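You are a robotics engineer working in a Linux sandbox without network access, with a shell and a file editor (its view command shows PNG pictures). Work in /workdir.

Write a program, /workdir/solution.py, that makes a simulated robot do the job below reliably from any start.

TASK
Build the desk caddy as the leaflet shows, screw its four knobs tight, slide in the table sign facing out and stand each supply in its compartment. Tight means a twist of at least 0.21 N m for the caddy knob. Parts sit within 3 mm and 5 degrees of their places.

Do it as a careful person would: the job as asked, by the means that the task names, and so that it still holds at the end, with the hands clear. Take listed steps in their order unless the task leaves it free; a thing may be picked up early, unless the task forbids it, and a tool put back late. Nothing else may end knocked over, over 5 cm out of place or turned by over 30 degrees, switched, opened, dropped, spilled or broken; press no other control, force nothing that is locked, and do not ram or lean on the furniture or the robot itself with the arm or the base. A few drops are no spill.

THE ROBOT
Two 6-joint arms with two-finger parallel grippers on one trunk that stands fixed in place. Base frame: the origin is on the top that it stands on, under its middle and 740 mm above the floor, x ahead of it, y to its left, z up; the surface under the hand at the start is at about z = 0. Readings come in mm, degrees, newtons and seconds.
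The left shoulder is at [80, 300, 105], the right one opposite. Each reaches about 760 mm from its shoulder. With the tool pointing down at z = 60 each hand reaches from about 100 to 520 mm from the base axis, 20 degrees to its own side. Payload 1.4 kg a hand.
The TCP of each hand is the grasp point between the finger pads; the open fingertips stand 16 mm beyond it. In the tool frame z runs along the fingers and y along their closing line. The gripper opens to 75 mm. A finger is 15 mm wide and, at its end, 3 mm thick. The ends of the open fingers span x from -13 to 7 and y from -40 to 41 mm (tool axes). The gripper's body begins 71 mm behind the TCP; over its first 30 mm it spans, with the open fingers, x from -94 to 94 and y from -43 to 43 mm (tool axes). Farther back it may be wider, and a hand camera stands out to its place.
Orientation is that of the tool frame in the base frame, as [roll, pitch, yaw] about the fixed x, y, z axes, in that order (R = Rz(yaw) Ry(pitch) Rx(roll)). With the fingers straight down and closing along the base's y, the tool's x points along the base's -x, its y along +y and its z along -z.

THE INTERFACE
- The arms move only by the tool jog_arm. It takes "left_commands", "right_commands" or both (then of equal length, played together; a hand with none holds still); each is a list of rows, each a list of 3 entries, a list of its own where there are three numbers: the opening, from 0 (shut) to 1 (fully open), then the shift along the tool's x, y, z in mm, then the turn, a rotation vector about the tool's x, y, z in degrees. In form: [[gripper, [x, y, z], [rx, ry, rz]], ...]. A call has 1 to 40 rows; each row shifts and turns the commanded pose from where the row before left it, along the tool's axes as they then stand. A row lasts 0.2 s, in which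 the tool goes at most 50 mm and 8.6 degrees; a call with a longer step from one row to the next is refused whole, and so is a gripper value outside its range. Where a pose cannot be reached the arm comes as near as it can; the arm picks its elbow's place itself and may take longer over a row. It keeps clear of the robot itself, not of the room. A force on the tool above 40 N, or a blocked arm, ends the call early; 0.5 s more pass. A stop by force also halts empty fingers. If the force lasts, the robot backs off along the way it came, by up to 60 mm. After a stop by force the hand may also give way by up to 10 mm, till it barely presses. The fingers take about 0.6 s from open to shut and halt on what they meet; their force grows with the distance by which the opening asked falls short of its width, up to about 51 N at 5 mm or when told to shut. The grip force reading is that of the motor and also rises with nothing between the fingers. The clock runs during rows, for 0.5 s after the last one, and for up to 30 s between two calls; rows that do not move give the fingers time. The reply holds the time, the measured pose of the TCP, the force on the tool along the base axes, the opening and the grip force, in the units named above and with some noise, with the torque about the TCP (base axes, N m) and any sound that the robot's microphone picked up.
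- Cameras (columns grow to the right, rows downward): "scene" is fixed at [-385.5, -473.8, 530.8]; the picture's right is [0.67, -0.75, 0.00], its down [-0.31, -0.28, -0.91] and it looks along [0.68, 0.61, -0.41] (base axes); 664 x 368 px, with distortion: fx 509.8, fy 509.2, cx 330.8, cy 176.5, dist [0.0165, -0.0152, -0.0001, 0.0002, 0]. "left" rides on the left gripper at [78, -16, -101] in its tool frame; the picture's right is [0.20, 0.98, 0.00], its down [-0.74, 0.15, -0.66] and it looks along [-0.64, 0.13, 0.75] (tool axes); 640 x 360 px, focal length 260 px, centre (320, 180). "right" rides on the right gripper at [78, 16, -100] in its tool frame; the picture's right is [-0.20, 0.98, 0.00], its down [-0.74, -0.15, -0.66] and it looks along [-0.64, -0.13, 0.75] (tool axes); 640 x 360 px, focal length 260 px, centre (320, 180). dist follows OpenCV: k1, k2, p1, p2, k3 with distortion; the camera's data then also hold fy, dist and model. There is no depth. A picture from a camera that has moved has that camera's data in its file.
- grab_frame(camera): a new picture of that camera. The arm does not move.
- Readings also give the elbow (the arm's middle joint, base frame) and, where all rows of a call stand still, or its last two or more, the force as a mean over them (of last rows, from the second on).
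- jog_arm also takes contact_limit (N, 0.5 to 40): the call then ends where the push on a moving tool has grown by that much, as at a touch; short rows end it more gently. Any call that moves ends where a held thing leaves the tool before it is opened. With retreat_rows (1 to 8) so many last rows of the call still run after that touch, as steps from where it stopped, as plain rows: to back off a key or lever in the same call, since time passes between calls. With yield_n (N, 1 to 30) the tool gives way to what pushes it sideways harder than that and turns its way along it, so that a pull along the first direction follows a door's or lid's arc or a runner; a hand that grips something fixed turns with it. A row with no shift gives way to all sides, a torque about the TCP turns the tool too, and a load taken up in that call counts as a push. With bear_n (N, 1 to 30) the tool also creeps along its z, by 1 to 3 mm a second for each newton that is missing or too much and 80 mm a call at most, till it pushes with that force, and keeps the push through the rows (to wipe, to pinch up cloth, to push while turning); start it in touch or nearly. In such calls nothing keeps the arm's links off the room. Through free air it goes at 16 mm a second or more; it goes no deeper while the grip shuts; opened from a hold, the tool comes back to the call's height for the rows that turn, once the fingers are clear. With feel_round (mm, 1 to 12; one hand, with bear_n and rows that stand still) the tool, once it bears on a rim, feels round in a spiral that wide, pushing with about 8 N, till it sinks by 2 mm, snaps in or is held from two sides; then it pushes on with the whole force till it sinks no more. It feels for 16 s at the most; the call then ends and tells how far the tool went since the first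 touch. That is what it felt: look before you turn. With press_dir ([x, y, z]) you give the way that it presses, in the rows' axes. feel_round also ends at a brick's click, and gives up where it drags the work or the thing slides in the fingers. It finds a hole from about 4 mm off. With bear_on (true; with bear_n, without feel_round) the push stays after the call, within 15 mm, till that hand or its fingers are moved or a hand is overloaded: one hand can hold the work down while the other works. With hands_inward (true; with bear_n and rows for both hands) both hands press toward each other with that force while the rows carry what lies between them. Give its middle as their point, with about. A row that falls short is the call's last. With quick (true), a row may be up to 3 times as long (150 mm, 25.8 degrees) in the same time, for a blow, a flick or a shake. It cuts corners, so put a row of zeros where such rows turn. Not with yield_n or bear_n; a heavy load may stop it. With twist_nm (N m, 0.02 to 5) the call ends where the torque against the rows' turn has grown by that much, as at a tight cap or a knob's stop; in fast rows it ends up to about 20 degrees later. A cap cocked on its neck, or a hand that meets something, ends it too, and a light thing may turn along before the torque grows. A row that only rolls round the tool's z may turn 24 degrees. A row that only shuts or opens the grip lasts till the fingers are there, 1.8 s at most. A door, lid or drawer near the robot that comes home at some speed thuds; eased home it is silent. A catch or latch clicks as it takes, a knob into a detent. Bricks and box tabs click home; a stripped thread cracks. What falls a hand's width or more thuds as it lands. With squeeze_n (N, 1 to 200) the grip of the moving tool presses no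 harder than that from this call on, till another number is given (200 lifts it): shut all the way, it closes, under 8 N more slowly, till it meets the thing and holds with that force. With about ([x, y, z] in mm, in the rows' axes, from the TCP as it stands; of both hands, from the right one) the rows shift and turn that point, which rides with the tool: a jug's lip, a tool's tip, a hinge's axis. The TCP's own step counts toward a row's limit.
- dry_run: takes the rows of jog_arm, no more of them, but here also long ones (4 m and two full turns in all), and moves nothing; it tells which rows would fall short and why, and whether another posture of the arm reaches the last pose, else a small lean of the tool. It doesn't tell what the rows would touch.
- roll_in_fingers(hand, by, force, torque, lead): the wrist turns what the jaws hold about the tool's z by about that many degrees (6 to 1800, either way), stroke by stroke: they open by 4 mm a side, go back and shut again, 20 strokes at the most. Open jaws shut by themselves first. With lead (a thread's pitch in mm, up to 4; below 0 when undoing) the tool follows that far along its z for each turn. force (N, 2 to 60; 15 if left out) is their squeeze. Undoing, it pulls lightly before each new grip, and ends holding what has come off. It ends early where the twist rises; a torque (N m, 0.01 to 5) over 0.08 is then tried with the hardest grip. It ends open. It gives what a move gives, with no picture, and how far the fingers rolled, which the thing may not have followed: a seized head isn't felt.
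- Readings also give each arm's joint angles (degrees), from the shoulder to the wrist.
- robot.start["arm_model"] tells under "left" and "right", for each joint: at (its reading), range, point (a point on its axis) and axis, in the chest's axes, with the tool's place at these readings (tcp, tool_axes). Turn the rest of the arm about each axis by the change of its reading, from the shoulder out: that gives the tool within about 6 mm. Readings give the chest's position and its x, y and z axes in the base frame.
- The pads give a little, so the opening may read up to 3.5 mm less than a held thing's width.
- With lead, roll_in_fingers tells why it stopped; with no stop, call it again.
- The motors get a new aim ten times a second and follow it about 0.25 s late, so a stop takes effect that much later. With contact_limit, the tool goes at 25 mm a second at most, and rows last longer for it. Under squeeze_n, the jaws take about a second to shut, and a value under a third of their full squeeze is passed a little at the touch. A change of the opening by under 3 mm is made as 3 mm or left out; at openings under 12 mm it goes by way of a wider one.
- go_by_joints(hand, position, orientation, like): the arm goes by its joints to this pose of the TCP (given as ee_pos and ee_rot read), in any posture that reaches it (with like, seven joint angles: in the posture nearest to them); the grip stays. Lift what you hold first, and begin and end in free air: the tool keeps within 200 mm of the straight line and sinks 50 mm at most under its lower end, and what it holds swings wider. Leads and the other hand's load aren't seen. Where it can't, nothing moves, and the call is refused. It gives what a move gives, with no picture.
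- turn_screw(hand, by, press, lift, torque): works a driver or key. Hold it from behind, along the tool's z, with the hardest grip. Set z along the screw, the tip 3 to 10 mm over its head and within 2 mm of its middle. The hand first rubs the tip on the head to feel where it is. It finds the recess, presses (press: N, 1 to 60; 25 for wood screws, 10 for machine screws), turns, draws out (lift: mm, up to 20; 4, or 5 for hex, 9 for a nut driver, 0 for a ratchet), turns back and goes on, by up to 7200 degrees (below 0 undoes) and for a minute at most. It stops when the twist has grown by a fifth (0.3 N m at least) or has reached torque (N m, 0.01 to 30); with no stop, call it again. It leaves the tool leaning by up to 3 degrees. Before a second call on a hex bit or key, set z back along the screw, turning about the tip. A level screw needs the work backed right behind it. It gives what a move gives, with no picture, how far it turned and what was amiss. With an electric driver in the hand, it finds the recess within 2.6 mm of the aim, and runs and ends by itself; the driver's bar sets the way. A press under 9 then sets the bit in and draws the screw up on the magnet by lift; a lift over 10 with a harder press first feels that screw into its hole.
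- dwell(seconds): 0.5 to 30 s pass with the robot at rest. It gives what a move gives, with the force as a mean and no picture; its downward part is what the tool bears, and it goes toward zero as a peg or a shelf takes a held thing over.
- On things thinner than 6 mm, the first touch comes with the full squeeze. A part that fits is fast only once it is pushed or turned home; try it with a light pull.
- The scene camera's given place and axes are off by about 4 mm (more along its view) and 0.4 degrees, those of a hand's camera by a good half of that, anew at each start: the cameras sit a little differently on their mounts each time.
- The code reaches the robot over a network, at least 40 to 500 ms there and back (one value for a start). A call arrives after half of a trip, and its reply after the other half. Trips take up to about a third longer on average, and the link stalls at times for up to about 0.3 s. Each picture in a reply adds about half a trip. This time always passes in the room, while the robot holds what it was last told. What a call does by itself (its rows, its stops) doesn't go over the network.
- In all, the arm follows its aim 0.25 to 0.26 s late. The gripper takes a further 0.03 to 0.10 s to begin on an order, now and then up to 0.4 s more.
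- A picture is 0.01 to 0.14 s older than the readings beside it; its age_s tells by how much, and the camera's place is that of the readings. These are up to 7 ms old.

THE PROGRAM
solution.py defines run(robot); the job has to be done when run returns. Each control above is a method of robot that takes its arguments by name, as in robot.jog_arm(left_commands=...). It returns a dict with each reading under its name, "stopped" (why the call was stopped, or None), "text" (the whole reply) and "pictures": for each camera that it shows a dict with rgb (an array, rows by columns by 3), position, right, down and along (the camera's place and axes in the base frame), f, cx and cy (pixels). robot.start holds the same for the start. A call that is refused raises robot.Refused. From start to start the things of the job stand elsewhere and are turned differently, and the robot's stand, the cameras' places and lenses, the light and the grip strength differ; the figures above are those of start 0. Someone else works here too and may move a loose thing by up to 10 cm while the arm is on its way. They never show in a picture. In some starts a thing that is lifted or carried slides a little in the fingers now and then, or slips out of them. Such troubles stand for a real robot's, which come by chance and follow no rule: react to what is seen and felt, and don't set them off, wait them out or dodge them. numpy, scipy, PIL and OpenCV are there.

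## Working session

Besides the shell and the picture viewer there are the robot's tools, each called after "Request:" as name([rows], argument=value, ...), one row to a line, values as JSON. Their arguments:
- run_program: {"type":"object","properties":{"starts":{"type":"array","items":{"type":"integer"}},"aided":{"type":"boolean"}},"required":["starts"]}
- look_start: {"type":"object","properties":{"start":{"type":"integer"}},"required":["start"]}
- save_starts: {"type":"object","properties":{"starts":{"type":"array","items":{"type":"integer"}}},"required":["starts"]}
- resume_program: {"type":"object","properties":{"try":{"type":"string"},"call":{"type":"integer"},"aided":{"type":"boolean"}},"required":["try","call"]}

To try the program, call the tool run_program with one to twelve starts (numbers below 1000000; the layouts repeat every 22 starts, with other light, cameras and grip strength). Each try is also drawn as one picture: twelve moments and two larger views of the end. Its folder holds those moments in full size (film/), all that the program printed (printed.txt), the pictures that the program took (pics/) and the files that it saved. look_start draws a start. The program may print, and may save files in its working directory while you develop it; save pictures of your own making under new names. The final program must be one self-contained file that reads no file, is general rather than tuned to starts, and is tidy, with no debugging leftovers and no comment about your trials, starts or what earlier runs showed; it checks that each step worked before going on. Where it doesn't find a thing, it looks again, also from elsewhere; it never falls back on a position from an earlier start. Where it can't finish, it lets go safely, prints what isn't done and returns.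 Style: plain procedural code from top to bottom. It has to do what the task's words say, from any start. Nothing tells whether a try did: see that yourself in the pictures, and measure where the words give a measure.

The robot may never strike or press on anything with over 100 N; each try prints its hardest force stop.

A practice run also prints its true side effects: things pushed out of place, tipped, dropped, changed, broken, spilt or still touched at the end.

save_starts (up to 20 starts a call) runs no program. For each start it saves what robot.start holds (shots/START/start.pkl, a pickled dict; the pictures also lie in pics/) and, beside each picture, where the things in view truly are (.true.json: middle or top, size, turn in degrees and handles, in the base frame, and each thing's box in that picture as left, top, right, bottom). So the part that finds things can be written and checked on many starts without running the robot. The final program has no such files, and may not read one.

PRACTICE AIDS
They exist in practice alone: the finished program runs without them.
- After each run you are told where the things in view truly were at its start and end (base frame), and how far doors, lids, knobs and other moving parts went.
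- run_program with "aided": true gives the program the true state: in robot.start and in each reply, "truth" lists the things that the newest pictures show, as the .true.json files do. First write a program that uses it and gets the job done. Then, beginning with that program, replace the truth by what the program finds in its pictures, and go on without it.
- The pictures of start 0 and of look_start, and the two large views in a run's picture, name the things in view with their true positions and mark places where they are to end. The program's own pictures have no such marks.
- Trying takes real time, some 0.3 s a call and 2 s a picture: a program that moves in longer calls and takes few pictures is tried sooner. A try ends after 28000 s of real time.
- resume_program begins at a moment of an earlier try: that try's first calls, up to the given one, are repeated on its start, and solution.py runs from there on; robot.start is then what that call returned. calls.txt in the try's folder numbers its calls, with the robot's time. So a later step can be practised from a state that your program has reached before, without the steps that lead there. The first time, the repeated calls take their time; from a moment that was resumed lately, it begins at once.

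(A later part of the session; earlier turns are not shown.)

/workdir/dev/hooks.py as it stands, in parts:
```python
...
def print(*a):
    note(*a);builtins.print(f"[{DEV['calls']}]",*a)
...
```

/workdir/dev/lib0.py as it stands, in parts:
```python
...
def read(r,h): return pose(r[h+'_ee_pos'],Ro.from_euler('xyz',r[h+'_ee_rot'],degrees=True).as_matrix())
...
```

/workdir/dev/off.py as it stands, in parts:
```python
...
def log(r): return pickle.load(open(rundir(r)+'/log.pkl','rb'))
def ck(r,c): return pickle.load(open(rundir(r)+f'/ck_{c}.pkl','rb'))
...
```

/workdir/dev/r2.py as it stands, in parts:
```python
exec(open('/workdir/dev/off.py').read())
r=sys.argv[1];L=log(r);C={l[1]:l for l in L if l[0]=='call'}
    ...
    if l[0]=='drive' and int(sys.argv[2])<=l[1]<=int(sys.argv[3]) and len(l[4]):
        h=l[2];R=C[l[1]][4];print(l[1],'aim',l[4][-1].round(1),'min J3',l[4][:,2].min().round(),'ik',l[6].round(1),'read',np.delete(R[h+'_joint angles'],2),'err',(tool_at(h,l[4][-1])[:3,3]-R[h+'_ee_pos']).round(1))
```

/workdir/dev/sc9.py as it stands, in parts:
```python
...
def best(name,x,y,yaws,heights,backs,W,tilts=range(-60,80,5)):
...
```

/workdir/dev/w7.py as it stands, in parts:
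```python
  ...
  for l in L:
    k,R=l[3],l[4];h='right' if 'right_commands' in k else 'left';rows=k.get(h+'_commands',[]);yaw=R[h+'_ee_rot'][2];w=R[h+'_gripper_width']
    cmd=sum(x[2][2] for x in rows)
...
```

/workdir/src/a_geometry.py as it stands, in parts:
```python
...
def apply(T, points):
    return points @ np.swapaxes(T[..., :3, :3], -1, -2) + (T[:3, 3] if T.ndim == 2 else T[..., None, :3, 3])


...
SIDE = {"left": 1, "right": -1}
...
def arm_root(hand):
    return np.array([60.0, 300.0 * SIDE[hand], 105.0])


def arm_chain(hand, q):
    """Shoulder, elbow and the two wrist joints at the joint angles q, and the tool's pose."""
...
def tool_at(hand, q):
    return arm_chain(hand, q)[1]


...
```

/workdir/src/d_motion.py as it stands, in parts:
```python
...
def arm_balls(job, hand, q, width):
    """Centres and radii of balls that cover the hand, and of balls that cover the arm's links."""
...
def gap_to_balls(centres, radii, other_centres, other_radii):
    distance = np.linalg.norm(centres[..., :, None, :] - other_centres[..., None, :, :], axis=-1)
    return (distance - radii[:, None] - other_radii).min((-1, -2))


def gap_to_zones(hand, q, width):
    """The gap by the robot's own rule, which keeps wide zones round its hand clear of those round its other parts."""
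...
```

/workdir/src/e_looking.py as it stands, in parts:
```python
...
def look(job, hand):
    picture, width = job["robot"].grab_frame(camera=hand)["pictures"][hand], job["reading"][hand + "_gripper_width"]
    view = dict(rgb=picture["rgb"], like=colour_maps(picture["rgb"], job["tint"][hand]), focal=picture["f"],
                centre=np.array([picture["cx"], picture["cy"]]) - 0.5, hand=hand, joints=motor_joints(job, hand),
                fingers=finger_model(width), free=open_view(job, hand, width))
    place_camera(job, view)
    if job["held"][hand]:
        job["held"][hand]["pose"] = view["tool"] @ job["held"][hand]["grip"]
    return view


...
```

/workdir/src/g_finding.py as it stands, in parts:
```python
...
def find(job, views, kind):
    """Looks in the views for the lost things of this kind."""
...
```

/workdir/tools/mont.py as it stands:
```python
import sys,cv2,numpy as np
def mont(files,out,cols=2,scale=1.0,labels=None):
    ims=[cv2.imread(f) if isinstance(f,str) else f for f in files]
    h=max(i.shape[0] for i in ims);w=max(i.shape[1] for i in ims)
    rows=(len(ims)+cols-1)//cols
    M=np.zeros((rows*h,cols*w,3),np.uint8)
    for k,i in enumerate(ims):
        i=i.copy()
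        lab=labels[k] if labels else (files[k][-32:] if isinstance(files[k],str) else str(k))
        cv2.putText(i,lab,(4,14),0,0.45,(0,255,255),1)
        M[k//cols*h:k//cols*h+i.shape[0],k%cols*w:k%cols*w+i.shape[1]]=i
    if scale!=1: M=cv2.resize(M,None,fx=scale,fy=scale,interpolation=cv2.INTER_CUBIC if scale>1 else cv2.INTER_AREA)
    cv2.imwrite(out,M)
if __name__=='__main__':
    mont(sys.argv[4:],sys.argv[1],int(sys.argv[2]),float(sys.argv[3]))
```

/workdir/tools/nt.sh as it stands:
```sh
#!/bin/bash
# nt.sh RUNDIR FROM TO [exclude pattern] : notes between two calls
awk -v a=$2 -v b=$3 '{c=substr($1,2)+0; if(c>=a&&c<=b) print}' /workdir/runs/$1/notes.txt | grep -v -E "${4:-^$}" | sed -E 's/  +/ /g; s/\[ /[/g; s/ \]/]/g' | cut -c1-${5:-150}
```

Request:
run_program(starts=[250,251], aided=true)

```text
start 250: the program ran to its end; ended at 506 s after 365 calls; force stops 0; side effects: none; picture: runs/039_start250/film.png
truly, at the start (base frame, mm): caddy base middle [161.0, -69.0, 40.0], turned -62.0 degrees; corner post middle [388.0, 200.0, 33.0], turned 44.0 degrees; corner post middle [362.0, -97.0, 33.0], turned -89.0 degrees; corner post middle [44.0, 158.0, 33.0], turned 166.0 degrees; corner post middle [258.0, 340.0, 33.0], turned -91.0 degrees; red caddy wall middle [203.0, 105.0, 36.0], turned -90.0 degrees; yellow caddy wall middle [294.0, 105.0, 36.0], turned -90.0 degrees; green caddy wall middle [338.0, 105.0, 36.0], turned -90.0 degrees; blue caddy wall middle [250.0, 105.0, 36.0], turned -90.0 degrees; lower divider middle [255.0, -255.0, 35.0], turned -90.0 degrees; upper divider middle [295.0, -255.0, 35.0], turned -90.0 degrees; table sign middle [190.0, -255.0, 30.0], turned -90.0 degrees; crayon tube middle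 [310.0, -372.0, 51.0], turned -170.0 degrees; glue stick middle [216.0, -377.0, 55.0], turned 144.0 degrees; glue bottle middle [115.0, -100.0, 29.0], turned 157.0 degrees; pencil tube middle [473.0, -386.0, 56.0], turned 116.0 degrees
truly, at the end (base frame, mm): caddy base middle [161.0, -67.0, 40.0], turned -62.0 degrees; corner post middle [88.0, -45.0, 40.0], turned -63.0 degrees; corner post middle [139.0, -140.0, 40.0], turned 29.0 degrees; corner post middle [235.0, -89.0, 40.0], turned 118.0 degrees; corner post middle [184.0, 6.0, 40.0], turned -152.0 degrees; red caddy wall middle [203.0, 105.0, 36.0], turned -90.0 degrees; yellow caddy wall middle [294.0, 105.0, 36.0], turned -90.0 degrees; green caddy wall middle [338.0, 105.0, 36.0], turned -90.0 degrees; blue caddy wall middle [250.0, 105.0, 36.0], turned -90.0 degrees; lower divider middle [255.0, -256.0, 35.0], turned -90.0 degrees; upper divider middle [295.0, -255.0, 35.0], turned -90.0 degrees; table sign middle [190.0, -255.0, 30.0], turned -90.0 degrees; crayon tube middle [310.0, -372.0, 51.0], turned -170.0 degrees; glue stick middle [216.0, -377.0, 55.0], turned 144.0 degrees; glue bottle middle [372.0, 315.0, 65.0], turned 52.0 degrees; pencil tube middle [473.0, -386.0, 56.0], turned 116.0 degrees
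[291] Trouble: a pose is out of reach
[292] Trouble: a pose is out of reach
[302] Trouble: a pose is out of reach
[303] Trouble: a pose is out of reach
[313] Trouble: a pose is out of reach
[314] Trouble: a pose is out of reach
[324] Trouble: a pose is out of reach
[325] Trouble: a pose is out of reach
[365] Not done: glue bottle, crayon tube, glue stick, pencil tube, red wall, yellow wall, green wall, blue wall, upper divider, lower divider, table sign, knob, knob, knob, knob

start 251: the program ran to its end; ended at 688 s after 481 calls; force stops 0; side effects: none; picture: runs/039_start251/film.png
truly, at the start (base frame, mm): caddy base middle [197.0, 501.0, 40.0], turned 159.0 degrees; corner post middle [148.0, 627.0, 33.0], turned -105.0 degrees; corner post middle [461.0, 867.0, 33.0], turned -51.0 degrees; corner post middle [351.0, 494.0, 33.0], turned -29.0 degrees; corner post middle [40.0, 663.0, 33.0], turned -142.0 degrees; red caddy wall middle [203.0, 705.0, 36.0], turned -90.0 degrees; yellow caddy wall middle [294.0, 705.0, 36.0], turned -90.0 degrees; green caddy wall middle [338.0, 705.0, 36.0], turned -90.0 degrees; blue caddy wall middle [250.0, 705.0, 36.0], turned -90.0 degrees; lower divider middle [255.0, 345.0, 35.0], turned -90.0 degrees; upper divider middle [295.0, 345.0, 35.0], turned -90.0 degrees; table sign middle [190.0, 345.0, 30.0], turned -90.0 degrees; crayon tube middle [280.0, 151.0, 51.0], turned 113.0 degrees; glue stick middle [404.0, 523.0, 55.0], turned -158.0 degrees; glue bottle middle [388.0, 390.0, 65.0], turned 144.0 degrees; pencil tube middle [101.0, 101.0, 56.0], turned -159.0 degrees
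truly, at the end (base frame, mm): caddy base middle [197.0, 501.0, 40.0], turned 159.0 degrees; corner post middle [165.0, 571.0, 40.0], turned -111.0 degrees; corner post middle [127.0, 469.0, 40.0], turned -21.0 degrees; corner post middle [228.0, 431.0, 40.0], turned 69.0 degrees; corner post middle [267.0, 532.0, 40.0], turned 159.0 degrees; red caddy wall middle [203.0, 705.0, 36.0], turned -90.0 degrees; yellow caddy wall middle [294.0, 705.0, 36.0], turned -90.0 degrees; green caddy wall middle [338.0, 705.0, 36.0], turned -90.0 degrees; blue caddy wall middle [250.0, 705.0, 36.0], turned -90.0 degrees; lower divider middle [255.0, 345.0, 35.0], turned -90.0 degrees; upper divider middle [295.0, 345.0, 35.0], turned -90.0 degrees; table sign middle [190.0, 345.0, 30.0], turned -90.0 degrees; crayon tube middle [280.0, 151.0, 51.0], turned 113.0 degrees; glue stick middle [404.0, 523.0, 55.0], turned -159.0 degrees; glue bottle middle [388.0, 390.0, 65.0], turned 144.0 degrees; pencil tube middle [101.0, 101.0, 56.0], turned -159.0 degrees
[109] Trouble: a pose is out of reach
[481] Not done: glue bottle, crayon tube, glue stick, pencil tube, red wall, yellow wall, green wall, blue wall, upper divider, lower divider, table sign, knob, knob, knob, knob
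```

```bash
cd /workdir && tools/nt.sh 039_start250 275 340 'signs|CHECK' 130 | head -60; echo; tools/nt.sh 039_start251 100 112 'signs|confirm|likely|locate' 130 | tail; python3 - <<'EOF'
exec(open('/workdir/dev/off.py').read())
for r,a,b in (('039_start250',286,293),('039_start251',106,110)):
  for l in log(r):
    if l[0]=='call' and a<l[1]<b and l[2]!='grab_frame': print(l[1],l[2],l[4]['text'][:330].replace('\n',' | ') if 'reach' in l[4]['text'] else '',[l[4].get(h+'_joint angles') for h in SIDE])
EOF
```

```text
[275 394s] lower 24.19 [1.01 0.83 24.22 0.23 -0.16 0.34] [-1.9, 0.6, 1.3]
[276 395s] lower 16.12 [1.33 0.64 16.53 0.32 -0.07 0.37] [-1.7, 1.2, 2.5]
[277 397s] lower 8.06 [1.31 0.61 8.03 0.53 -0.16 0.45] [-1.1, 1.1, 2.2]
[278 398s] lower -3.0 [0.88 1.46 0.03 0.72 -0.05 0.47] [-2.3, 1.3, 4.7]
[282 402s] locate caddy 0.79 0.83 [-0.05 0.43 0.11 0.07 -0.16 0.11]
[282 402s] seated post 0.83 0.97 [-1.36 -1.04 0.48 -0.69 1.13 3.65]
[282 402s] direct post 2.05
[282 402s] choice build right post 15.0 [54. 54.] 180.0
[285 406s] locate post 0.95 0.95 [2.27 -1.2 3.05 -0.45 -0.19 0.38]
[286 406s] reach miss [1.25 -4.16 -17.46 0.4 0.71 0.13]
[287 409s] lag [-0.01 -0.14 -0.31 -0.03 -0.05 0.06] [0.05 1.17 2.5]
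[288 409s] locate post 0.87 0.94 [-1.69 -0.87 -1.29 0.64 -0.39 0.13]
[288 409s] reach miss [3.12 1.97 0.54 0.49 -0.23 0.07]
[289 411s] lag [0.01 0.28 -0.51 -0.24 0.04 0.01] [-0.08 0.93 0.19]
[290 411s] locate post 0.83 0.97 [0.18 -0.08 -0.53 -0.08 0.05 -0.73]
[290 411s] reach miss [-1. -0.4 -2.68 -0.28 -0.35 -0.72]
[291 413s] Trouble: a pose is out of reach
[292 414s] Trouble: a pose is out of reach
[292 414s] direct post 1.78
[292 414s] choice build right post 15.0 [54. 54.] 180.0
[296 416s] locate post 0.94 0.97 [1.63 0.67 1.65 -0.23 0.01 0.72]
[297 416s] reach miss [0.24 -3. -18.93 0.32 0.57 0.46]
[298 418s] lag [0.11 0.05 -0.33 0.04 0.11 0.] [0.47 1.52 1.2]
[299 418s] locate post 0.85 0.95 [-1.84 -0.63 -1.38 0.43 -0.16 -0.01]
[299 418s] reach miss [2.68 2.1 -0.82 0.32 -0.15 -0.17]
[300 421s] lag [0.06 0.35 -0.63 -0.19 -0.12 0.16] [0.94 1.58 0.24]
[301 421s] locate post 0.84 0.97 [0.04 0. 0.24 -0.33 0.17 -0.61]
[301 421s] reach miss [-0.45 0.08 -0.66 -0.6 0.17 -0.33]
[302 422s] Trouble: a pose is out of reach
[303 423s] Trouble: a pose is out of reach
[303 423s] direct post 2.21
[303 423s] choice build right post 15.0 [54. 54.] 180.0
[307 425s] locate post 0.93 0.95 [2.19 0.94 1.15 -0.33 0.06 0.41]
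[308 425s] reach miss [0.03 -3.52 -19.54 0.13 0.8 0.38]
[309 428s] lag [0.18 0.09 -0.24 -0.22 0.1 0.15] [1.22 -0.01 0.38]
[310 428s] locate post 0.88 0.95 [-1.95 -0.74 -1.29 0.65 -0.28 0.5]
[310 428s] reach miss [1.63 3.59 -1.25 0.43 -0.75 0.39]
[311 430s] lag [0.25 0.48 -0.69 -0.36 0.03 0.13] [1.96 1.1 -0.47]
[312 430s] locate post 0.85 0.97 [-0.11 0.03 -0.37 0.08 0.17 -1.09]
[312 430s] reach miss [1.02 0.15 -1.51 -0.55 -0.13 -1.1]
[313 432s] Trouble: a pose is out of reach
[314 433s] Trouble: a pose is out of reach
[314 433s] direct post 3.17
[314 433s] choice build right post 15.0 [54. 54.] 180.0
[318 439s] locate post 0.94 0.96 [1.95 1.42 1.22 -0.73 0.19 0.22]
[319 439s] reach miss [-2.75 -3.44 -20.25 -0.12 0.89 0.14]
[320 442s] lag [0.23 0.21 -0.46 -0.04 0.02 0.17] [1.78 1.66 0.56]
[321 442s] locate post 0.84 0.94 [-1.85 -1.52 -1.14 0.86 -0.42 0.97]
[321 442s] reach miss [4.43 3.88 -1.59 0.68 -0.66 0.77]
[322 444s] lag [0.04 0.21 -0.29 -0.1 -0.19 -0.02] [0.85 0.68 -0.27]
[323 444s] locate post 0.94 0.97 [-0.15 0.18 0.3 -0.49 0.3 -0.63]
[323 444s] reach miss [-2.07 -1.02 -0.03 -0.68 0.32 -0.52]
[324 445s] Trouble: a pose is out of reach
[325 446s] Trouble: a pose is out of reach
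[325 446s] direct post 3.41
[325 446s] choice build right post 30.0 [54. 54.] 180.0
[329 460s] locate post 0.99 0.92 [0.64 2.34 0.19 0.17 0.31 0.34]
[330 460s] reach miss [-2.36 0.3 -20.49 -0.04 0.07 0.53]
[331 463s] lag [0.11 0.28 -0.6 -0.35 0.13 -0.19] [-0.94 0.95 0.87]
[332 463s] locate post 0.98 0.95 [3.35 2.9 -1.81 1.57 -0.68 0.07]

[101 140s] sight base right 0.79 0.83 [3.37 -1.14 2.41 0.02 -0.21 0.39]
[104 143s] sight base right 0.88 0.81 [2.71 3.28 -0.37 0.47 -0.51 0.28]
[107 146s] sight base right 0.88 0.87 [-4.12 -1.63 4.91 -0.14 -0.21 -0.19]
[109 148s] Trouble: a pose is out of reach
287 jog_arm  [[-15.6, -29.5, 0.0, 83.9, 75.2, 89.4, 0.1], [92.3, 37.5, 0.0, 64.6, 63.6, 94.6, 16.9]]
289 jog_arm  [[-15.6, -29.5, 0.0, 83.9, 75.2, 89.4, 0.1], [91.7, 37.8, 0.0, 63.2, 64.3, 94.0, 16.2]]
291 jog_arm t: 412.8 | left_ee_pos: [264.1, 355.3, 339.2] | left_ee_rot: [-179.3, 50.4, -164.3] | left_wrist_force: [0.5, -0.5, -0.7] | left_moment: [0.03, -0.06, 0.07] | left_gripper_width: 36.2 | left_finger_force: 0.0 | left_joint angles: [-15.6, -29.5, 0.0, 83.9, 75.2, 89.4, 0.1] | left_elbow: [-46.0, 270.2, 334.9] | right_ee_pos: [46.5, 158.6, 66.5] | rig [[-15.6, -29.5, 0.0, 83.9, 75.2, 89.4, 0.1], [91.6, 39.5, 0.0, 64.0, 62.2, 94.1, 16.7]]
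292 jog_arm t: 413.6 | left_ee_pos: [264.1, 355.3, 339.2] | left_ee_rot: [-179.3, 50.4, -164.3] | left_wrist_force: [0.5, -1.4, 0.6] | left_moment: [0.0, -0.09, 0.06] | left_gripper_width: 36.2 | left_finger_force: 0.0 | left_joint angles: [-15.6, -29.5, 0.0, 83.9, 75.2, 89.4, 0.1] | left_elbow: [-46.0, 270.2, 334.9] | right_ee_pos: [46.6, 158.6, 66.4] | right [[-15.6, -29.5, 0.0, 83.9, 75.2, 89.4, 0.1], [91.6, 39.5, 0.0, 64.0, 62.2, 94.1, 16.7]]
108 dry_run every row is in reach [None, None]
109 jog_arm t: 148.4 | left_ee_pos: [263.6, 354.0, 335.6] | left_ee_rot: [179.9, 50.1, -165.0] | left_wrist_force: [0.1, 1.0, -2.3] | left_moment: [-0.05, -0.06, 0.0] | left_gripper_width: 0.0 | left_finger_force: 43.6 | left_joint angles: [-14.5, -29.9, 0.0, 84.9, 74.9, 90.5, 0.3] | left_elbow: [-48.2, 271.9, 334.0] | right_ee_pos: [71.3, 145.5, 259.7] | righ [[-14.5, -29.9, 0.0, 84.9, 74.9, 90.5, 0.3], [101.1, 28.9, 0.0, 44.8, 78.1, 116.2, -37.0]]
```

```bash
cd /workdir && python3 - <<'EOF'
exec(open('/workdir/dev/off.py').read())
for r,a,b in (('039_start250',290,294),('039_start251',107,111)):
  for l in log(r):
    if l[0]=='call' and a<l[1]<b and l[2]!='grab_frame': t=l[4]['text'];print(l[1],l[2],t[t.find('chest axes'):][70:420].replace('\n',' | ') if 'chest axes' in t else t[:300],len(l[3].get('right_commands',[])))
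EOF
cat > /tmp/q.py <<'EOF'
exec(open('/workdir/dev/off.py').read())
job=ck('039_start250',292)
for q in ([91.6,39.5,64.0,62.2,94.1,16.7],[101.1,28.9,44.8,78.1,116.2,-37]):
    q=np.array([q]);print(gap_to_zones('right',q,44),tool_at('right',q)[0,:3,3])
EOF
python3 /tmp/q.py
```

```text
291 jog_arm  5
292 jog_arm  8
293 go_by_joints  0
108 dry_run every row is in reach 5
109 jog_arm  6
110 jog_arm  2
[12.4] [ 46.47 158.6   66.13]
[50.04] [ 71.64 145.46 259.45]
```

```bash
cd /workdir && python3 - <<'EOF'
exec(open('/workdir/dev/off.py').read())
for r,a,b in (('039_start250',290,293),('039_start251',108,110)):
  for l in log(r):
    if l[0]=='call' and a<l[1]<b and l[2]!='grab_frame': t=l[4]['text'];print(l[1],len(t),repr(t[-420:]))
EOF
grep -n "text" dev/hooks.py
```

```text
291 879 "right_finger_force: 0.0\nright_joint angles: [91.6, 39.5, 0.0, 64.0, 62.2, 94.1, 16.7]\nright_elbow: [54.9, -111.9, 309.1]\nright hand out of reach, approached as far as the arm can: row 4 (row 4: the arm would meet the other arm; short by 6.0 mm and 0.0 degrees)\nright joints allow a turn about the tool's z of: [40.0, 0.0]\nchest position: [0.1, -0.2, 105.0]\nchest axes: [[1.0, 0.0, 0.0], [0.0, 1.0, 0.0], [0.0, 0.0, 1.0]]"
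292 876 "right_finger_force: 0.0\nright_joint angles: [91.6, 39.5, 0.0, 64.0, 62.2, 94.1, 16.7]\nright_elbow: [54.9, -111.9, 309.1]\nright hand out of reach, approached as far as the arm can: row 1 (row 1: the arm would meet the other arm; short by 6.0 mm and 1.0 degrees)\nright joints allow a turn about the tool's z of: [40.0, 0.0]\nchest position: [0.1, -0.2, 105.0]\nchest axes: [[1.0, 0.0, 0.0], [0.0, 1.0, 0.0], [0.0, 0.0, 1.0]]"
109 888 "ger_force: 44.3\nright_joint angles: [101.1, 28.9, 0.0, 44.8, 78.1, 116.2, -37.0]\nright_elbow: [31.0, -154.9, 335.9]\nright hand out of reach, approached as far as the arm can: row 5 (row 5: the arm would meet the other arm; short by 17.0 mm and 6.0 degrees)\nright joints allow a turn about the tool's z of: [160.0, -80.0]\nchest position: [-0.1, -0.1, 105.2]\nchest axes: [[1.0, 0.0, 0.0], [0.0, 1.0, 0.0], [0.0, 0.0, 1.0]]"
```

```bash
cd /workdir && cat > /tmp/q.py <<'EOF'
exec(open('/workdir/dev/off.py').read())
job=ck('039_start250',292);job['error']=dict.fromkeys(SIDE,np.zeros(9))
def segd(a,b,c,d):
    t=np.linspace(0,1,21)[:,None];D=np.linalg.norm((a+t*(b-a))[:,None]-(c+t*(d-c)),axis=2);return D.min()
def chain(h,q):
    J,T=arm_chain(h,q);return [arm_root(h)*[1,1,0]]+J+[T[:3,3]],T
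def show(qr,ql,w):
    (R,TR),(Lf,TL)=chain('right',qr),chain('left',ql)
    print(np.array([[segd(R[i],R[i+1],Lf[j],Lf[j+1]) for j in range(5)] for i in range(2,5)]).round())
    cam=apply(TR,np.array([80,19,-109]));print('cam',[round(segd(cam,cam,Lf[j],Lf[j+1])) for j in range(5)])
    A,B=arm_balls(job,'right',qr,w),arm_balls(job,'left',ql,75)
    print([[round(gap_to_balls(*a,*b)) for b in B] for a in A], gap_to_zones('right',qr[None],w))
show(np.array([91.6,39.5,64.0,62.2,94.1,16.7]),np.array([-15.6,-29.5,83.9,75.2,89.4,0]),44)
show(np.array([101.1,28.9,44.8,78.1,116.2,-37]),np.array([-14.5,-29.9,84.9,74.9,90.5,0]),0)
import re
for r in sorted(glob.glob('/workdir/runs/03[2-9]*/log.pkl')):
    L=pickle.load(open(r,'rb'));best=(999,)
    for l in L:
        if l[0]=='call' and 'other arm' in l[4]['text']: print(r[14:26],l[1],l[2],re.findall(r'\([^()]*other arm[^()]*\)',l[4]['text']))
        if l[0]=='call' and l[2]=='jog_arm':
            q={h:np.delete(l[4][h+'_joint angles'],2) for h in SIDE}
            if max(q['left'][0],q['right'][0])>60:
                (R,TR),(Lf,TL)=chain('right',q['right']),chain('left',q['left']);d=min(segd(R[i],R[i+1],Lf[j],Lf[j+1]) for i in range(5) for j in range(5))
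                if d<best[0]: best=(round(d),l[1],q['left'],q['right'])
    print(r[14:26],best)
EOF
python3 /tmp/q.py
```

```text
[[265. 155. 162. 280. 278.]
 [201. 133. 162. 280. 278.]
 [147. 133. 175. 319. 302.]]
cam [260, 236, 282, 455, 435]
[[147, 21], [121, 45]] [12.4]
[[443. 252. 237. 289. 323.]
 [374. 192. 188. 285. 309.]
 [222. 157. 169. 283. 284.]]
cam [355, 274, 276, 351, 351]
[[148, 56], [199, 101]] [50.04]
032_start110 (156, 60, array([-15. , -30.2,  85.1,  75.2,  89.7,   0.6]), array([71.9, 17.4, 78.1, 46.5, 68.4, 43. ]))
032_start111 1122 jog_arm ['(row 2: the arm would meet the other arm; short by 5.0 mm and 0.0 degrees)']
032_start111 (116, 1131, array([ 85.1,  50.5,  27.8,  84.8, 103. ,  51.3]), array([-15.4, -29.8,  85.3,  74.9,  89.8,  -0.5]))
032_start113 (170, 113, array([ 84.3,  15.8,  72.7,  74.9,  72.7, 107.5]), array([-14.1, -29.6,  85. ,  74.7,  90.6,   0.8]))
032_start116 (338, 36, array([-15.7, -29.9,  85.3,  74.6,  89.2,   0.2]), array([  67. ,   10.9,   92. ,   76.6,  125.7, -100.1]))
032_start120 (141, 235, array([-15.1, -29.4,  84.9,  74.2,  89.7,  -0.3]), array([ 78.4,  49.1,  40.3,  62. , 106.3,  26.9]))
032_start123 (142, 66, array([-15.6, -30. ,  86. ,  74.1,  89.7,  -1. ]), array([79.7, 31.7, 48.8, 81.3, 70.9, 63.2]))
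033_start0/l 39 dry_run ['(row 27: the arm would meet the other arm; short by 7.0 mm and 0.0 degrees; no clear posture reaches the last pose from here)']
033_start0/l 41 dry_run ['(row 32: the arm would meet the other arm; short by 5.0 mm and 0.0 degrees; no clear posture reaches the last pose from here; it does with the tool turned by [-12.0, 15.0, -23.0] degrees about the base axes)']
033_start0/l 43 dry_run ['(row 25: the arm would meet the other arm; short by 6.0 mm and 0.0 degrees; no clear posture reaches the last pose from here)']
033_start0/l 45 dry_run ['(row 30: the arm would meet the other arm; short by 3.0 mm and 0.0 degrees; no clear posture reaches the last pose from here; it does with the tool turned by [-25.0, 17.0, 0.0] degrees about the base axes)']
033_start0/l 48 dry_run ['(row 32: the arm would meet the other arm; short by 3.0 mm and 0.0 degrees; no clear posture reaches the last pose from here)']
033_start0/l 54 dry_run ['(row 37: the arm would meet the other arm; short by 4.0 mm and 0.0 degrees; no clear posture reaches the last pose from here; it does with the tool turned by [2.0, 13.0, -8.0] degrees about the base axes)']
033_start0/l 58 dry_run ['(row 25: the arm would meet the other arm; short by 7.0 mm and 0.0 degrees; no clear posture reaches the last pose from here)']
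033_start0/l 59 dry_run ['(row 32: the arm would meet the other arm; short by 5.0 mm and 0.0 degrees; no clear posture reaches the last pose from here; it does with the tool turned by [-6.0, -6.0, 13.0] degrees about the base axes)']
033_start0/l 60 dry_run ['(row 30: the arm would meet the other arm; short by 5.0 mm and 0.0 degrees; no clear posture reaches the last pose from here; it does with the tool turned by [-20.0, 21.0, -7.0] degrees about the base axes)']
033_start0/l 62 dry_run ['(row 24: the arm would meet the other arm; short by 5.0 mm and 0.0 degrees; no clear posture reaches the last pose from here)']
033_start0/l 64 dry_run ['(row 31: the arm would meet the other arm; short by 3.0 mm and 0.0 degrees; no clear posture reaches the last pose from here; it does with the tool turned by [-14.0, -1.0, 5.0] degrees about the base axes)']
033_start0/l 66 dry_run ['(row 36: the arm would meet the other arm; short by 4.0 mm and 0.0 degrees; no clear posture reaches the last pose from here)']
033_start0/l 69 dry_run ['(row 23: the arm would meet the other arm; short by 6.0 mm and 0.0 degrees; no clear posture reaches the last pose from here; it does with the tool turned by [-13.0, -4.0, 7.0] degrees about the base axes)']
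033_start0/l 74 dry_run ['(row 35: the arm would meet the other arm; short by 3.0 mm and 0.0 degrees; no clear posture reaches the last pose from here)']
033_start0/l 77 dry_run ['(row 32: the arm would meet the other arm; short by 5.0 mm and 0.0 degrees; no clear posture reaches the last pose from here)']
033_start0/l 78 dry_run ['(row 13: the arm would meet the other arm; short by 67.0 mm and 7.0 degrees; no clear posture reaches the last pose from here; it does with the tool turned by [-14.0, -5.0, 0.0] degrees about the base axes)']
033_start0/l 79 dry_run ['(row 29: the arm would meet the other arm; short by 3.0 mm and 0.0 degrees; no clear posture reaches the last pose from here)']
033_start0/l 82 dry_run ['(row 34: the arm would meet the other arm; short by 4.0 mm and 0.0 degrees; no clear posture reaches the last pose from here)']
033_start0/l 85 dry_run ['(row 30: the arm would meet the other arm; short by 4.0 mm and 0.0 degrees; no clear posture reaches the last pose from here; it does with the tool turned by [-15.0, 3.0, 2.0] degrees about the base axes)']
033_start0/l 87 dry_run ['(row 28: the arm would meet the other arm; short by 3.0 mm and 0.0 degrees; no clear posture reaches the last pose from here)']
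033_start0/l 88 dry_run ['(row 33: the arm would meet the other arm; short by 3.0 mm and 0.0 degrees; no clear posture reaches the last pose from here; it does with the tool turned by [-2.0, 22.0, -20.0] degrees about the base axes)']
033_start0/l 90 dry_run ['(row 23: the arm would meet the other arm; short by 5.0 mm and 0.0 degrees; no clear posture reaches the last pose from here)']
033_start0/l 92 dry_run ['(row 21: the arm would meet the other arm; short by 6.0 mm and 0.0 degrees; no clear posture reaches the last pose from here)']
033_start0/l 95 dry_run ['(row 35: the arm would meet the other arm; short by 4.0 mm and 0.0 degrees; no clear posture reaches the last pose from here)']
033_start0/l 96 dry_run ['(row 13: the arm would meet the other arm; short by 49.0 mm and 6.0 degrees; no clear posture reaches the last pose from here; it does with the tool turned by [-14.0, -4.0, 0.0] degrees about the base axes)']
033_start0/l 101 dry_run ['(row 13: the arm would meet the other arm; short by 71.0 mm and 8.0 degrees; no clear posture reaches the last pose from here; it does with the tool turned by [-29.0, -9.0, 0.0] degrees about the base axes)']
033_start0/l 103 dry_run ['(row 35: the arm would meet the other arm; short by 6.0 mm and 0.0 degrees; no clear posture reaches the last pose from here)']
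033_start0/l 104 dry_run ['(row 35: the arm would meet the other arm; short by 5.0 mm and 0.0 degrees; no clear posture reaches the last pose from here)']
033_start0/l 106 dry_run ['(row 28: the arm would meet the other arm; short by 6.0 mm and 0.0 degrees; no clear posture reaches the last pose from here; it does with the tool turned by [-17.0, 21.0, -12.0] degrees about the base axes)']
033_start0/l 111 dry_run ['(row 34: the arm would meet the other arm; short by 6.0 mm and 0.0 degrees; no clear posture reaches the last pose from here; it does with the tool turned by [-20.0, 19.0, -13.0] degrees about the base axes)']
033_start0/l 113 dry_run ['(row 34: the arm would meet the other arm; short by 3.0 mm and 0.0 degrees; no clear posture reaches the last pose from here)']
033_start0/l 114 dry_run ['(row 13: the arm would meet the other arm; short by 83.0 mm and 9.0 degrees; no clear posture reaches the last pose from here)']
033_start0/l 115 dry_run ['(row 33: the arm would meet the other arm; short by 5.0 mm and 0.0 degrees; no clear posture reaches the last pose from here)']
033_start0/l 117 dry_run ['(row 39: the arm would meet the other arm; short by 5.0 mm and 0.0 degrees; no clear posture reaches the last pose from here; it does with the tool turned by [2.0, 12.0, -9.0] degrees about the base axes)']
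033_start0/l 120 dry_run ['(row 38: the arm would meet the other arm; short by 5.0 mm and 0.0 degrees; no clear posture reaches the last pose from here; it does with the tool turned by [-4.0, -15.0, 26.0] degrees about the base axes)']
033_start0/l 123 dry_run ['(row 30: the arm would meet the other arm; short by 4.0 mm and 0.0 degrees; no clear posture reaches the last pose from here)']
033_start0/l 124 dry_run ['(row 34: the arm would meet the other arm; short by 6.0 mm and 0.0 degrees; no clear posture reaches the last pose from here; it does with the tool turned by [-9.0, 11.0, -5.0] degrees about the base axes)']
033_start0/l 128 dry_run ['(row 12: the arm would meet the other arm; short by 59.0 mm and 7.0 degrees; no clear posture reaches the last pose from here)']
033_start0/l 131 dry_run ['(row 31: the arm would meet the other arm; short by 5.0 mm and 0.0 degrees; no clear posture reaches the last pose from here; it does with the tool turned by [-16.0, 25.0, -6.0] degrees about the base axes)']
033_start0/l 135 dry_run ['(row 13: the arm would meet the other arm; short by 81.0 mm and 9.0 degrees; no clear posture reaches the last pose from here; it does with the tool turned by [-30.0, -2.0, 0.0] degrees about the base axes)']
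033_start0/l 136 dry_run ['(row 35: the arm would meet the other arm; short by 4.0 mm and 0.0 degrees; no clear posture reaches the last pose from here)']
033_start0/l 138 dry_run ['(row 34: the arm would meet the other arm; short by 5.0 mm and 0.0 degrees; no clear posture reaches the last pose from here)']
033_start0/l 139 dry_run ['(row 37: the arm would meet the other arm; short by 5.0 mm and 0.0 degrees; no clear posture reaches the last pose from here; it does with the tool turned by [-17.0, 18.0, -17.0] degrees about the base axes)']
033_start0/l 140 dry_run ['(row 23: the arm would meet the other arm; short by 5.0 mm and 0.0 degrees; no clear posture reaches the last pose from here)']
033_start0/l 143 dry_run ['(row 26: the arm would meet the other arm; short by 5.0 mm and 0.0 degrees; no clear posture reaches the last pose from here)']
033_start0/l 145 dry_run ['(row 19: the arm would meet the other arm; short by 4.0 mm and 0.0 degrees; no clear posture reaches the last pose from here; it does with the tool turned by [-26.0, -8.0, 12.0] degrees about the base axes)']
033_start0/l 150 dry_run ['(row 35: the arm would meet the other arm; short by 5.0 mm and 0.0 degrees; no clear posture reaches the last pose from here)']
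033_start0/l 157 dry_run ['(row 29: the arm would meet the other arm; short by 5.0 mm and 0.0 degrees; no clear posture reaches the last pose from here)']
033_start0/l 162 dry_run ['(row 37: the arm would meet the other arm; short by 4.0 mm and 0.0 degrees; no clear posture reaches the last pose from here)']
033_start0/l 163 dry_run ['(row 36: the arm would meet the other arm; short by 6.0 mm and 0.0 degrees; no clear posture reaches the last pose from here)']
033_start0/l 165 dry_run ['(row 32: the arm would meet the other arm; short by 4.0 mm and 0.0 degrees; no clear posture reaches the last pose from here; it does with the tool turned by [-13.0, -1.0, -7.0] degrees about the base axes)']
033_start0/l 166 dry_run ['(row 13: the arm would meet the other arm; short by 48.0 mm and 5.0 degrees; no clear posture reaches the last pose from here)']
033_start0/l 167 dry_run ['(row 32: the arm would meet the other arm; short by 5.0 mm and 0.0 degrees; no clear posture reaches the last pose from here)']
033_start0/l 168 dry_run ['(row 23: the arm would meet the other arm; short by 3.0 mm and 0.0 degrees; no clear posture reaches the last pose from here; it does with the tool turned by [-13.0, 8.0, -2.0] degrees about the base axes)']
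033_start0/l 172 dry_run ['(row 34: the arm would meet the other arm; short by 3.0 mm and 0.0 degrees; no clear posture reaches the last pose from here)']
033_start0/l 182 dry_run ['(row 26: the arm would meet the other arm; short by 5.0 mm and 0.0 degrees; no clear posture reaches the last pose from here; it does with the tool turned by [-10.0, 7.0, -9.0] degrees about the base axes)']
033_start0/l 183 dry_run ['(row 36: the arm would meet the other arm; short by 6.0 mm and 0.0 degrees; no clear posture reaches the last pose from here)']
033_start0/l 184 dry_run ['(row 12: the arm would meet the other arm; short by 11.0 mm and 1.0 degrees; no clear posture reaches the last pose from here; it does with the tool turned by [-30.0, -4.0, 0.0] degrees about the base axes)']
033_start0/l 188 dry_run ['(row 37: the arm would meet the other arm; short by 4.0 mm and 0.0 degrees; no clear posture reaches the last pose from here; it does with the tool turned by [-5.0, -12.0, 8.0] degrees about the base axes)']
033_start0/l 195 dry_run ['(row 25: the arm would meet the other arm; short by 6.0 mm and 0.0 degrees; no clear posture reaches the last pose from here)']
033_start0/l 196 dry_run ['(row 36: the arm would meet the other arm; short by 4.0 mm and 0.0 degrees; no clear posture reaches the last pose from here)']
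033_start0/l 198 dry_run ['(row 25: the arm would meet the other arm; short by 4.0 mm and 0.0 degrees; no clear posture reaches the last pose from here)']
033_start0/l 199 dry_run ['(row 34: the arm would meet the other arm; short by 3.0 mm and 0.0 degrees; no clear posture reaches the last pose from here)']
033_start0/l 201 dry_run ['(row 34: the arm would meet the other arm; short by 5.0 mm and 0.0 degrees; no clear posture reaches the last pose from here)']
033_start0/l 205 dry_run ['(row 36: the arm would meet the other arm; short by 6.0 mm and 0.0 degrees; no clear posture reaches the last pose from here)']
033_start0/l 207 dry_run ['(row 38: the arm would meet the other arm; short by 5.0 mm and 0.0 degrees; no clear posture reaches the last pose from here)']
033_start0/l 209 dry_run ['(row 12: the arm would meet the other arm; short by 6.0 mm and 1.0 degrees; no clear posture reaches the last pose from here)']
033_start0/l 214 dry_run ['(row 28: the arm would meet the other arm; short by 4.0 mm and 0.0 degrees; no clear posture reaches the last pose from here; it does with the tool turned by [-29.0, -6.0, 1.0] degrees about the base axes)']
033_start0/l 222 dry_run ['(row 37: the arm would meet the other arm; short by 4.0 mm and 0.0 degrees; no clear posture reaches the last pose from here; it does with the tool turned by [-8.0, 6.0, -11.0] degrees about the base axes)']
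033_start0/l 223 dry_run ['(row 13: the arm would meet the other arm; short by 28.0 mm and 3.0 degrees; no clear posture reaches the last pose from here; it does with the tool turned by [-19.0, 9.0, -21.0] degrees about the base axes)']
033_start0/l 225 dry_run ['(row 32: the arm would meet the other arm; short by 3.0 mm and 0.0 degrees; no clear posture reaches the last pose from here)']
033_start0/l 227 dry_run ['(row 36: the arm would meet the other arm; short by 4.0 mm and 0.0 degrees; no clear posture reaches the last pose from here; it does with the tool turned by [-10.0, 7.0, -9.0] degrees about the base axes)']
033_start0/l 229 dry_run ['(row 37: the arm would meet the other arm; short by 3.0 mm and 0.0 degrees; no clear posture reaches the last pose from here; it does with the tool turned by [-13.0, 23.0, -15.0] degrees about the base axes)']
033_start0/l 230 dry_run ['(row 39: the arm would meet the other arm; short by 6.0 mm and 0.0 degrees; no clear posture reaches the last pose from here; it does with the tool turned by [-2.0, -8.0, 12.0] degrees about the base axes)']
< truncated lines 92-142 >
...ar posture reaches the last pose from here)']
035_start0/l 586 dry_run ['(row 31: the arm would meet the other arm; short by 5.0 mm and 0.0 degrees; no clear posture reaches the last pose from here)']
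035_start0/l 588 dry_run ['(row 36: the arm would meet the other arm; short by 3.0 mm and 0.0 degrees; no clear posture reaches the last pose from here; it does with the tool turned by [4.0, 12.0, 8.0] degrees about the base axes)']
035_start0/l 589 dry_run ['(row 21: the arm would meet the other arm; short by 4.0 mm and 0.0 degrees; no clear posture reaches the last pose from here)']
035_start0/l 592 dry_run ['(row 39: the arm would meet the other arm; short by 5.0 mm and 0.0 degrees; no clear posture reaches the last pose from here; it does with the tool turned by [-1.0, 11.0, 10.0] degrees about the base axes)']
035_start0/l 594 dry_run ['(row 37: the arm would meet the other arm; short by 6.0 mm and 0.0 degrees; no clear posture reaches the last pose from here; it does with the tool turned by [11.0, 9.0, 6.0] degrees about the base axes)']
035_start0/l 595 dry_run ['(row 33: the arm would meet the other arm; short by 4.0 mm and 0.0 degrees; no clear posture reaches the last pose from here; it does with the tool turned by [20.0, 17.0, 15.0] degrees about the base axes)']
035_start0/l 596 dry_run ['(row 38: the arm would meet the other arm; short by 4.0 mm and 0.0 degrees; no clear posture reaches the last pose from here; it does with the tool turned by [2.0, 5.0, 14.0] degrees about the base axes)']
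035_start0/l 597 dry_run ['(row 28: the arm would meet the other arm; short by 7.0 mm and 0.0 degrees; no clear posture reaches the last pose from here)']
035_start0/l 598 dry_run ['(row 33: the arm would meet the other arm; short by 4.0 mm and 0.0 degrees; no clear posture reaches the last pose from here)']
035_start0/l 599 dry_run ['(row 31: the arm would meet the other arm; short by 4.0 mm and 0.0 degrees; no clear posture reaches the last pose from here)']
035_start0/l 600 dry_run ['(row 28: the arm would meet the other arm; short by 6.0 mm and 0.0 degrees; no clear posture reaches the last pose from here)']
035_start0/l 603 dry_run ['(row 35: the arm would meet the other arm; short by 6.0 mm and 0.0 degrees; no clear posture reaches the last pose from here; it does with the tool turned by [7.0, 12.0, 6.0] degrees about the base axes)']
035_start0/l 609 dry_run ['(row 27: the arm would meet the other arm; short by 4.0 mm and 0.0 degrees; no clear posture reaches the last pose from here; it does with the tool turned by [13.0, 26.0, 7.0] degrees about the base axes)']
035_start0/l 611 dry_run ['(row 25: the arm would meet the other arm; short by 4.0 mm and 0.0 degrees; no clear posture reaches the last pose from here)']
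035_start0/l 612 dry_run ['(row 26: the arm would meet the other arm; short by 3.0 mm and 0.0 degrees; no clear posture reaches the last pose from here)']
035_start0/l 618 dry_run ['(row 21: the arm would meet the other arm; short by 4.0 mm and 0.0 degrees; no clear posture reaches the last pose from here)']
035_start0/l 619 dry_run ['(row 30: the arm would meet the other arm; short by 5.0 mm and 0.0 degrees; no clear posture reaches the last pose from here)']
035_start0/l 620 dry_run ['(row 35: the arm would meet the other arm; short by 4.0 mm and 0.0 degrees; no clear posture reaches the last pose from here)']
035_start0/l 622 dry_run ['(row 28: the arm would meet the other arm; short by 6.0 mm and 0.0 degrees; no clear posture reaches the last pose from here)']
035_start0/l 625 dry_run ['(row 35: the arm would meet the other arm; short by 6.0 mm and 0.0 degrees; no clear posture reaches the last pose from here)']
035_start0/l 630 dry_run ['(row 34: the arm would meet the other arm; short by 3.0 mm and 0.0 degrees; no clear posture reaches the last pose from here)']
035_start0/l 636 dry_run ['(row 36: the arm would meet the other arm; short by 6.0 mm and 0.0 degrees; no clear posture reaches the last pose from here; it does with the tool turned by [13.0, 19.0, 19.0] degrees about the base axes)']
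035_start0/l 637 dry_run ['(row 25: the arm would meet the other arm; short by 6.0 mm and 0.0 degrees; no clear posture reaches the last pose from here)']
035_start0/l 638 dry_run ['(row 31: the arm would meet the other arm; short by 5.0 mm and 0.0 degrees; no clear posture reaches the last pose from here; it does with the tool turned by [12.0, 19.0, 20.0] degrees about the base axes)']
035_start0/l 641 dry_run ['(row 35: the arm would meet the other arm; short by 5.0 mm and 0.0 degrees; no clear posture reaches the last pose from here)']
035_start0/l 645 dry_run ['(row 32: the arm would meet the other arm; short by 4.0 mm and 0.0 degrees; no clear posture reaches the last pose from here)']
035_start0/l 649 dry_run ['(row 33: the arm would meet the other arm; short by 6.0 mm and 0.0 degrees; no clear posture reaches the last pose from here; it does with the tool turned by [1.0, 15.0, 26.0] degrees about the base axes)']
035_start0/l 655 dry_run ['(row 30: the arm would meet the other arm; short by 5.0 mm and 0.0 degrees; no clear posture reaches the last pose from here)']
035_start0/l 661 dry_run ['(row 32: the arm would meet the other arm; short by 4.0 mm and 0.0 degrees; no clear posture reaches the last pose from here)']
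035_start0/l 666 dry_run ['(row 35: the arm would meet the other arm; short by 6.0 mm and 0.0 degrees; no clear posture reaches the last pose from here; it does with the tool turned by [-21.0, 14.0, -17.0] degrees about the base axes)']
035_start0/l 667 dry_run ['(row 39: the arm would meet the other arm; short by 4.0 mm and 0.0 degrees; no clear posture reaches the last pose from here; it does with the tool turned by [-1.0, 12.0, -8.0] degrees about the base axes)']
035_start0/l 669 dry_run ['(row 37: the arm would meet the other arm; short by 7.0 mm and 0.0 degrees; no clear posture reaches the last pose from here; it does with the tool turned by [-7.0, 12.0, -6.0] degrees about the base axes)']
035_start0/l 671 dry_run ['(row 35: the arm would meet the other arm; short by 5.0 mm and 0.0 degrees; no clear posture reaches the last pose from here; it does with the tool turned by [-4.0, -14.0, 0.0] degrees about the base axes)']
035_start0/l 672 dry_run ['(row 35: the arm would meet the other arm; short by 5.0 mm and 0.0 degrees; no clear posture reaches the last pose from here)']
035_start0/l 673 dry_run ['(row 27: the arm would meet the other arm; short by 6.0 mm and 0.0 degrees; no clear posture reaches the last pose from here)']
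035_start0/l 674 dry_run ['(row 25: the arm would meet the other arm; short by 7.0 mm and 0.0 degrees; no clear posture reaches the last pose from here)']
035_start0/l 675 dry_run ['(row 20: the arm would meet the other arm; short by 4.0 mm and 0.0 degrees; no clear posture reaches the last pose from here)']
035_start0/l 677 dry_run ['(row 32: the arm would meet the other arm; short by 5.0 mm and 0.0 degrees; no clear posture reaches the last pose from here)']
035_start0/l 679 dry_run ['(row 38: the arm would meet the other arm; short by 4.0 mm and 0.0 degrees; no clear posture reaches the last pose from here)']
035_start0/l 680 dry_run ['(row 37: the arm would meet the other arm; short by 3.0 mm and 0.0 degrees; no clear posture reaches the last pose from here; it does with the tool turned by [-2.0, 7.0, -13.0] degrees about the base axes)']
035_start0/l 682 dry_run ['(row 28: the arm would meet the other arm; short by 5.0 mm and 0.0 degrees; no clear posture reaches the last pose from here)']
035_start0/l 683 dry_run ['(row 28: the arm would meet the other arm; short by 5.0 mm and 0.0 degrees; no clear posture reaches the last pose from here)']
035_start0/l 694 dry_run ['(row 16: the arm would meet the other arm; short by 3.0 mm and 0.0 degrees; no clear posture reaches the last pose from here)']
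035_start0/l 696 dry_run ['(row 34: the arm would meet the other arm; short by 5.0 mm and 0.0 degrees; no clear posture reaches the last pose from here)']
035_start0/l 697 dry_run ['(row 32: the arm would meet the other arm; short by 6.0 mm and 0.0 degrees; no clear posture reaches the last pose from here)']
035_start0/l 700 dry_run ['(row 38: the arm would meet the other arm; short by 5.0 mm and 0.0 degrees; no clear posture reaches the last pose from here; it does with the tool turned by [-12.0, -6.0, 7.0] degrees about the base axes)']
035_start0/l 705 dry_run ['(row 33: the arm would meet the other arm; short by 5.0 mm and 0.0 degrees; no clear posture reaches the last pose from here)']
035_start0/l 706 dry_run ['(row 37: the arm would meet the other arm; short by 4.0 mm and 0.0 degrees; no clear posture reaches the last pose from here; it does with the tool turned by [3.0, 11.0, -10.0] degrees about the base axes)']
035_start0/l 712 dry_run ['(row 34: the arm would meet the other arm; short by 6.0 mm and 0.0 degrees; no clear posture reaches the last pose from here)']
035_start0/l 713 dry_run ['(row 32: the arm would meet the other arm; short by 6.0 mm and 0.0 degrees; no clear posture reaches the last pose from here)']
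035_start0/l 716 dry_run ['(row 31: the arm would meet the other arm; short by 4.0 mm and 0.0 degrees; no clear posture reaches the last pose from here)']
035_start0/l 718 dry_run ['(row 27: the arm would meet the other arm; short by 4.0 mm and 0.0 degrees; no clear posture reaches the last pose from here)']
035_start0/l 719 dry_run ['(row 35: the arm would meet the other arm; short by 5.0 mm and 0.0 degrees; no clear posture reaches the last pose from here)']
035_start0/l 721 dry_run ['(row 21: the arm would meet the other arm; short by 4.0 mm and 0.0 degrees; no clear posture reaches the last pose from here)']
035_start0/l 722 dry_run ['(row 33: the arm would meet the other arm; short by 5.0 mm and 0.0 degrees; no clear posture reaches the last pose from here)']
035_start0/l 723 dry_run ['(row 33: the arm would meet the other arm; short by 4.0 mm and 0.0 degrees; no clear posture reaches the last pose from here; it does with the tool turned by [-18.0, 19.0, -15.0] degrees about the base axes)']
035_start0/l 724 dry_run ['(row 38: the arm would meet the other arm; short by 3.0 mm and 0.0 degrees; no clear posture reaches the last pose from here; it does with the tool turned by [-12.0, 9.0, 0.0] degrees about the base axes)']
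035_start0/l 730 dry_run ['(row 34: the arm would meet the other arm; short by 5.0 mm and 0.0 degrees; no clear posture reaches the last pose from here)']
035_start0/l 732 dry_run ['(row 36: the arm would meet the other arm; short by 6.0 mm and 0.0 degrees; no clear posture reaches the last pose from here; it does with the tool turned by [-22.0, 9.0, -18.0] degrees about the base axes)']
035_start0/l 733 dry_run ['(row 37: the arm would meet the other arm; short by 5.0 mm and 0.0 degrees; no clear posture reaches the last pose from here)']
035_start0/l 734 dry_run ['(row 35: the arm would meet the other arm; short by 4.0 mm and 0.0 degrees; no clear posture reaches the last pose from here; it does with the tool turned by [-5.0, 8.0, -11.0] degrees about the base axes)']
035_start0/l 742 dry_run ['(row 24: the arm would meet the other arm; short by 6.0 mm and 0.0 degrees; no clear posture reaches the last pose from here)']
035_start0/l 745 dry_run ['(row 37: the arm would meet the other arm; short by 3.0 mm and 0.0 degrees; no clear posture reaches the last pose from here; it does with the tool turned by [-2.0, 23.0, -19.0] degrees about the base axes)']
035_start0/l 750 dry_run ['(row 27: the arm would meet the other arm; short by 3.0 mm and 0.0 degrees; no clear posture reaches the last pose from here)']
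035_start0/l 752 dry_run ['(row 31: the arm would meet the other arm; short by 4.0 mm and 0.0 degrees; no clear posture reaches the last pose from here)']
035_start0/l 753 dry_run ['(row 30: the arm would meet the other arm; short by 4.0 mm and 0.0 degrees; no clear posture reaches the last pose from here)']
035_start0/l 755 dry_run ['(row 29: the arm would meet the other arm; short by 6.0 mm and 0.0 degrees; no clear posture reaches the last pose from here)']
035_start0/l 757 dry_run ['(row 27: the arm would meet the other arm; short by 5.0 mm and 0.0 degrees; no clear posture reaches the last pose from here)']
035_start0/l 758 dry_run ['(row 12: the arm would meet the other arm; short by 69.0 mm and 6.0 degrees; no clear posture reaches the last pose from here)']
035_start0/l (999,)
037_start221 (147, 92, array([78.8, 14.7, 79.3, 41. , 86. , 32.1]), array([-15. , -30.4,  85.5,  74.6,  90. ,   0. ]))
037_start225 (132, 97, array([-14.5, -29.6,  84.4,  75.6,  90.3,   0.3]), array([78.2, 31.3, 48. , 70.5, 89.6, 79.6]))
037_start227 (110, 95, array([87.3, 36.1, 46.6, 73.2, 89. , 50.3]), array([-14.5, -30.2,  85.6,  74.6,  90.6,   0.5]))
037_start229 (165, 97, array([-14.6, -29.5,  84.9,  74.6,  90.4,   0.3]), array([ 96.2,  21.7,  45.2,  78.8,  76.6, -18.1]))
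037_start237 (157, 100, array([-15.1, -30.1,  85.6,  74.5,  90.1,   0. ]), array([ 87.3,  28.8,  39. ,  77.8, 115.2,  81.5]))
037_start238 (101, 1404, array([-15.2, -30.2,  87. ,  77.2,  89.7,   0.1]), array([79.4, 35.1, 46.8, 66.6, 73.7, 45.8]))
037_start239 283 dry_run ['(row 2: the arm would meet the other arm; short by 6.0 mm and 0.0 degrees; another posture of the arm reaches the last pose)']
037_start239 (120, 281, array([-13.8, -29.3,  84.5,  75.1,  91.1,   0.7]), array([ 75.8,  49.7,  41.3,  67.8,  70.5, -29.4]))
037_start240 (113, 96, array([80.8, 34. , 29.6, 74. , 77.1, 70. ]), array([-14.9, -30.3,  85.9,  74.5,  90.1,   0.4]))
039_start250 291 jog_arm ['(row 4: the arm would meet the other arm; short by 6.0 mm and 0.0 degrees)']
039_start250 292 jog_arm ['(row 1: the arm would meet the other arm; short by 6.0 mm and 1.0 degrees)']
039_start250 302 jog_arm ['(row 3: the arm would meet the other arm; short by 7.0 mm and 0.0 degrees)']
039_start250 303 jog_arm ['(row 1: the arm would meet the other arm; short by 7.0 mm and 0.0 degrees)']
039_start250 313 jog_arm ['(row 3: the arm would meet the other arm; short by 8.0 mm and 0.0 degrees)']
039_start250 314 jog_arm ['(row 1: the arm would meet the other arm; short by 6.0 mm and 0.0 degrees)']
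039_start250 324 jog_arm ['(row 2: the arm would meet the other arm; short by 5.0 mm and 0.0 degrees)']
039_start250 325 jog_arm ['(row 1: the arm would meet the other arm; short by 5.0 mm and 1.0 degrees)']
039_start250 (133, 291, array([-15.6, -29.5,  83.9,  75.2,  89.4,   0.1]), array([91.6, 39.5, 64. , 62.2, 94.1, 16.7]))
039_start251 109 jog_arm ['(row 5: the arm would meet the other arm; short by 17.0 mm and 6.0 degrees)']
039_start251 (90, 217, array([-15. , -30.1,  85.2,  74.9,  90.1,   0. ]), array([ 72.7,  21.3,  90. ,  23. ,  59.5, 105.5]))
```

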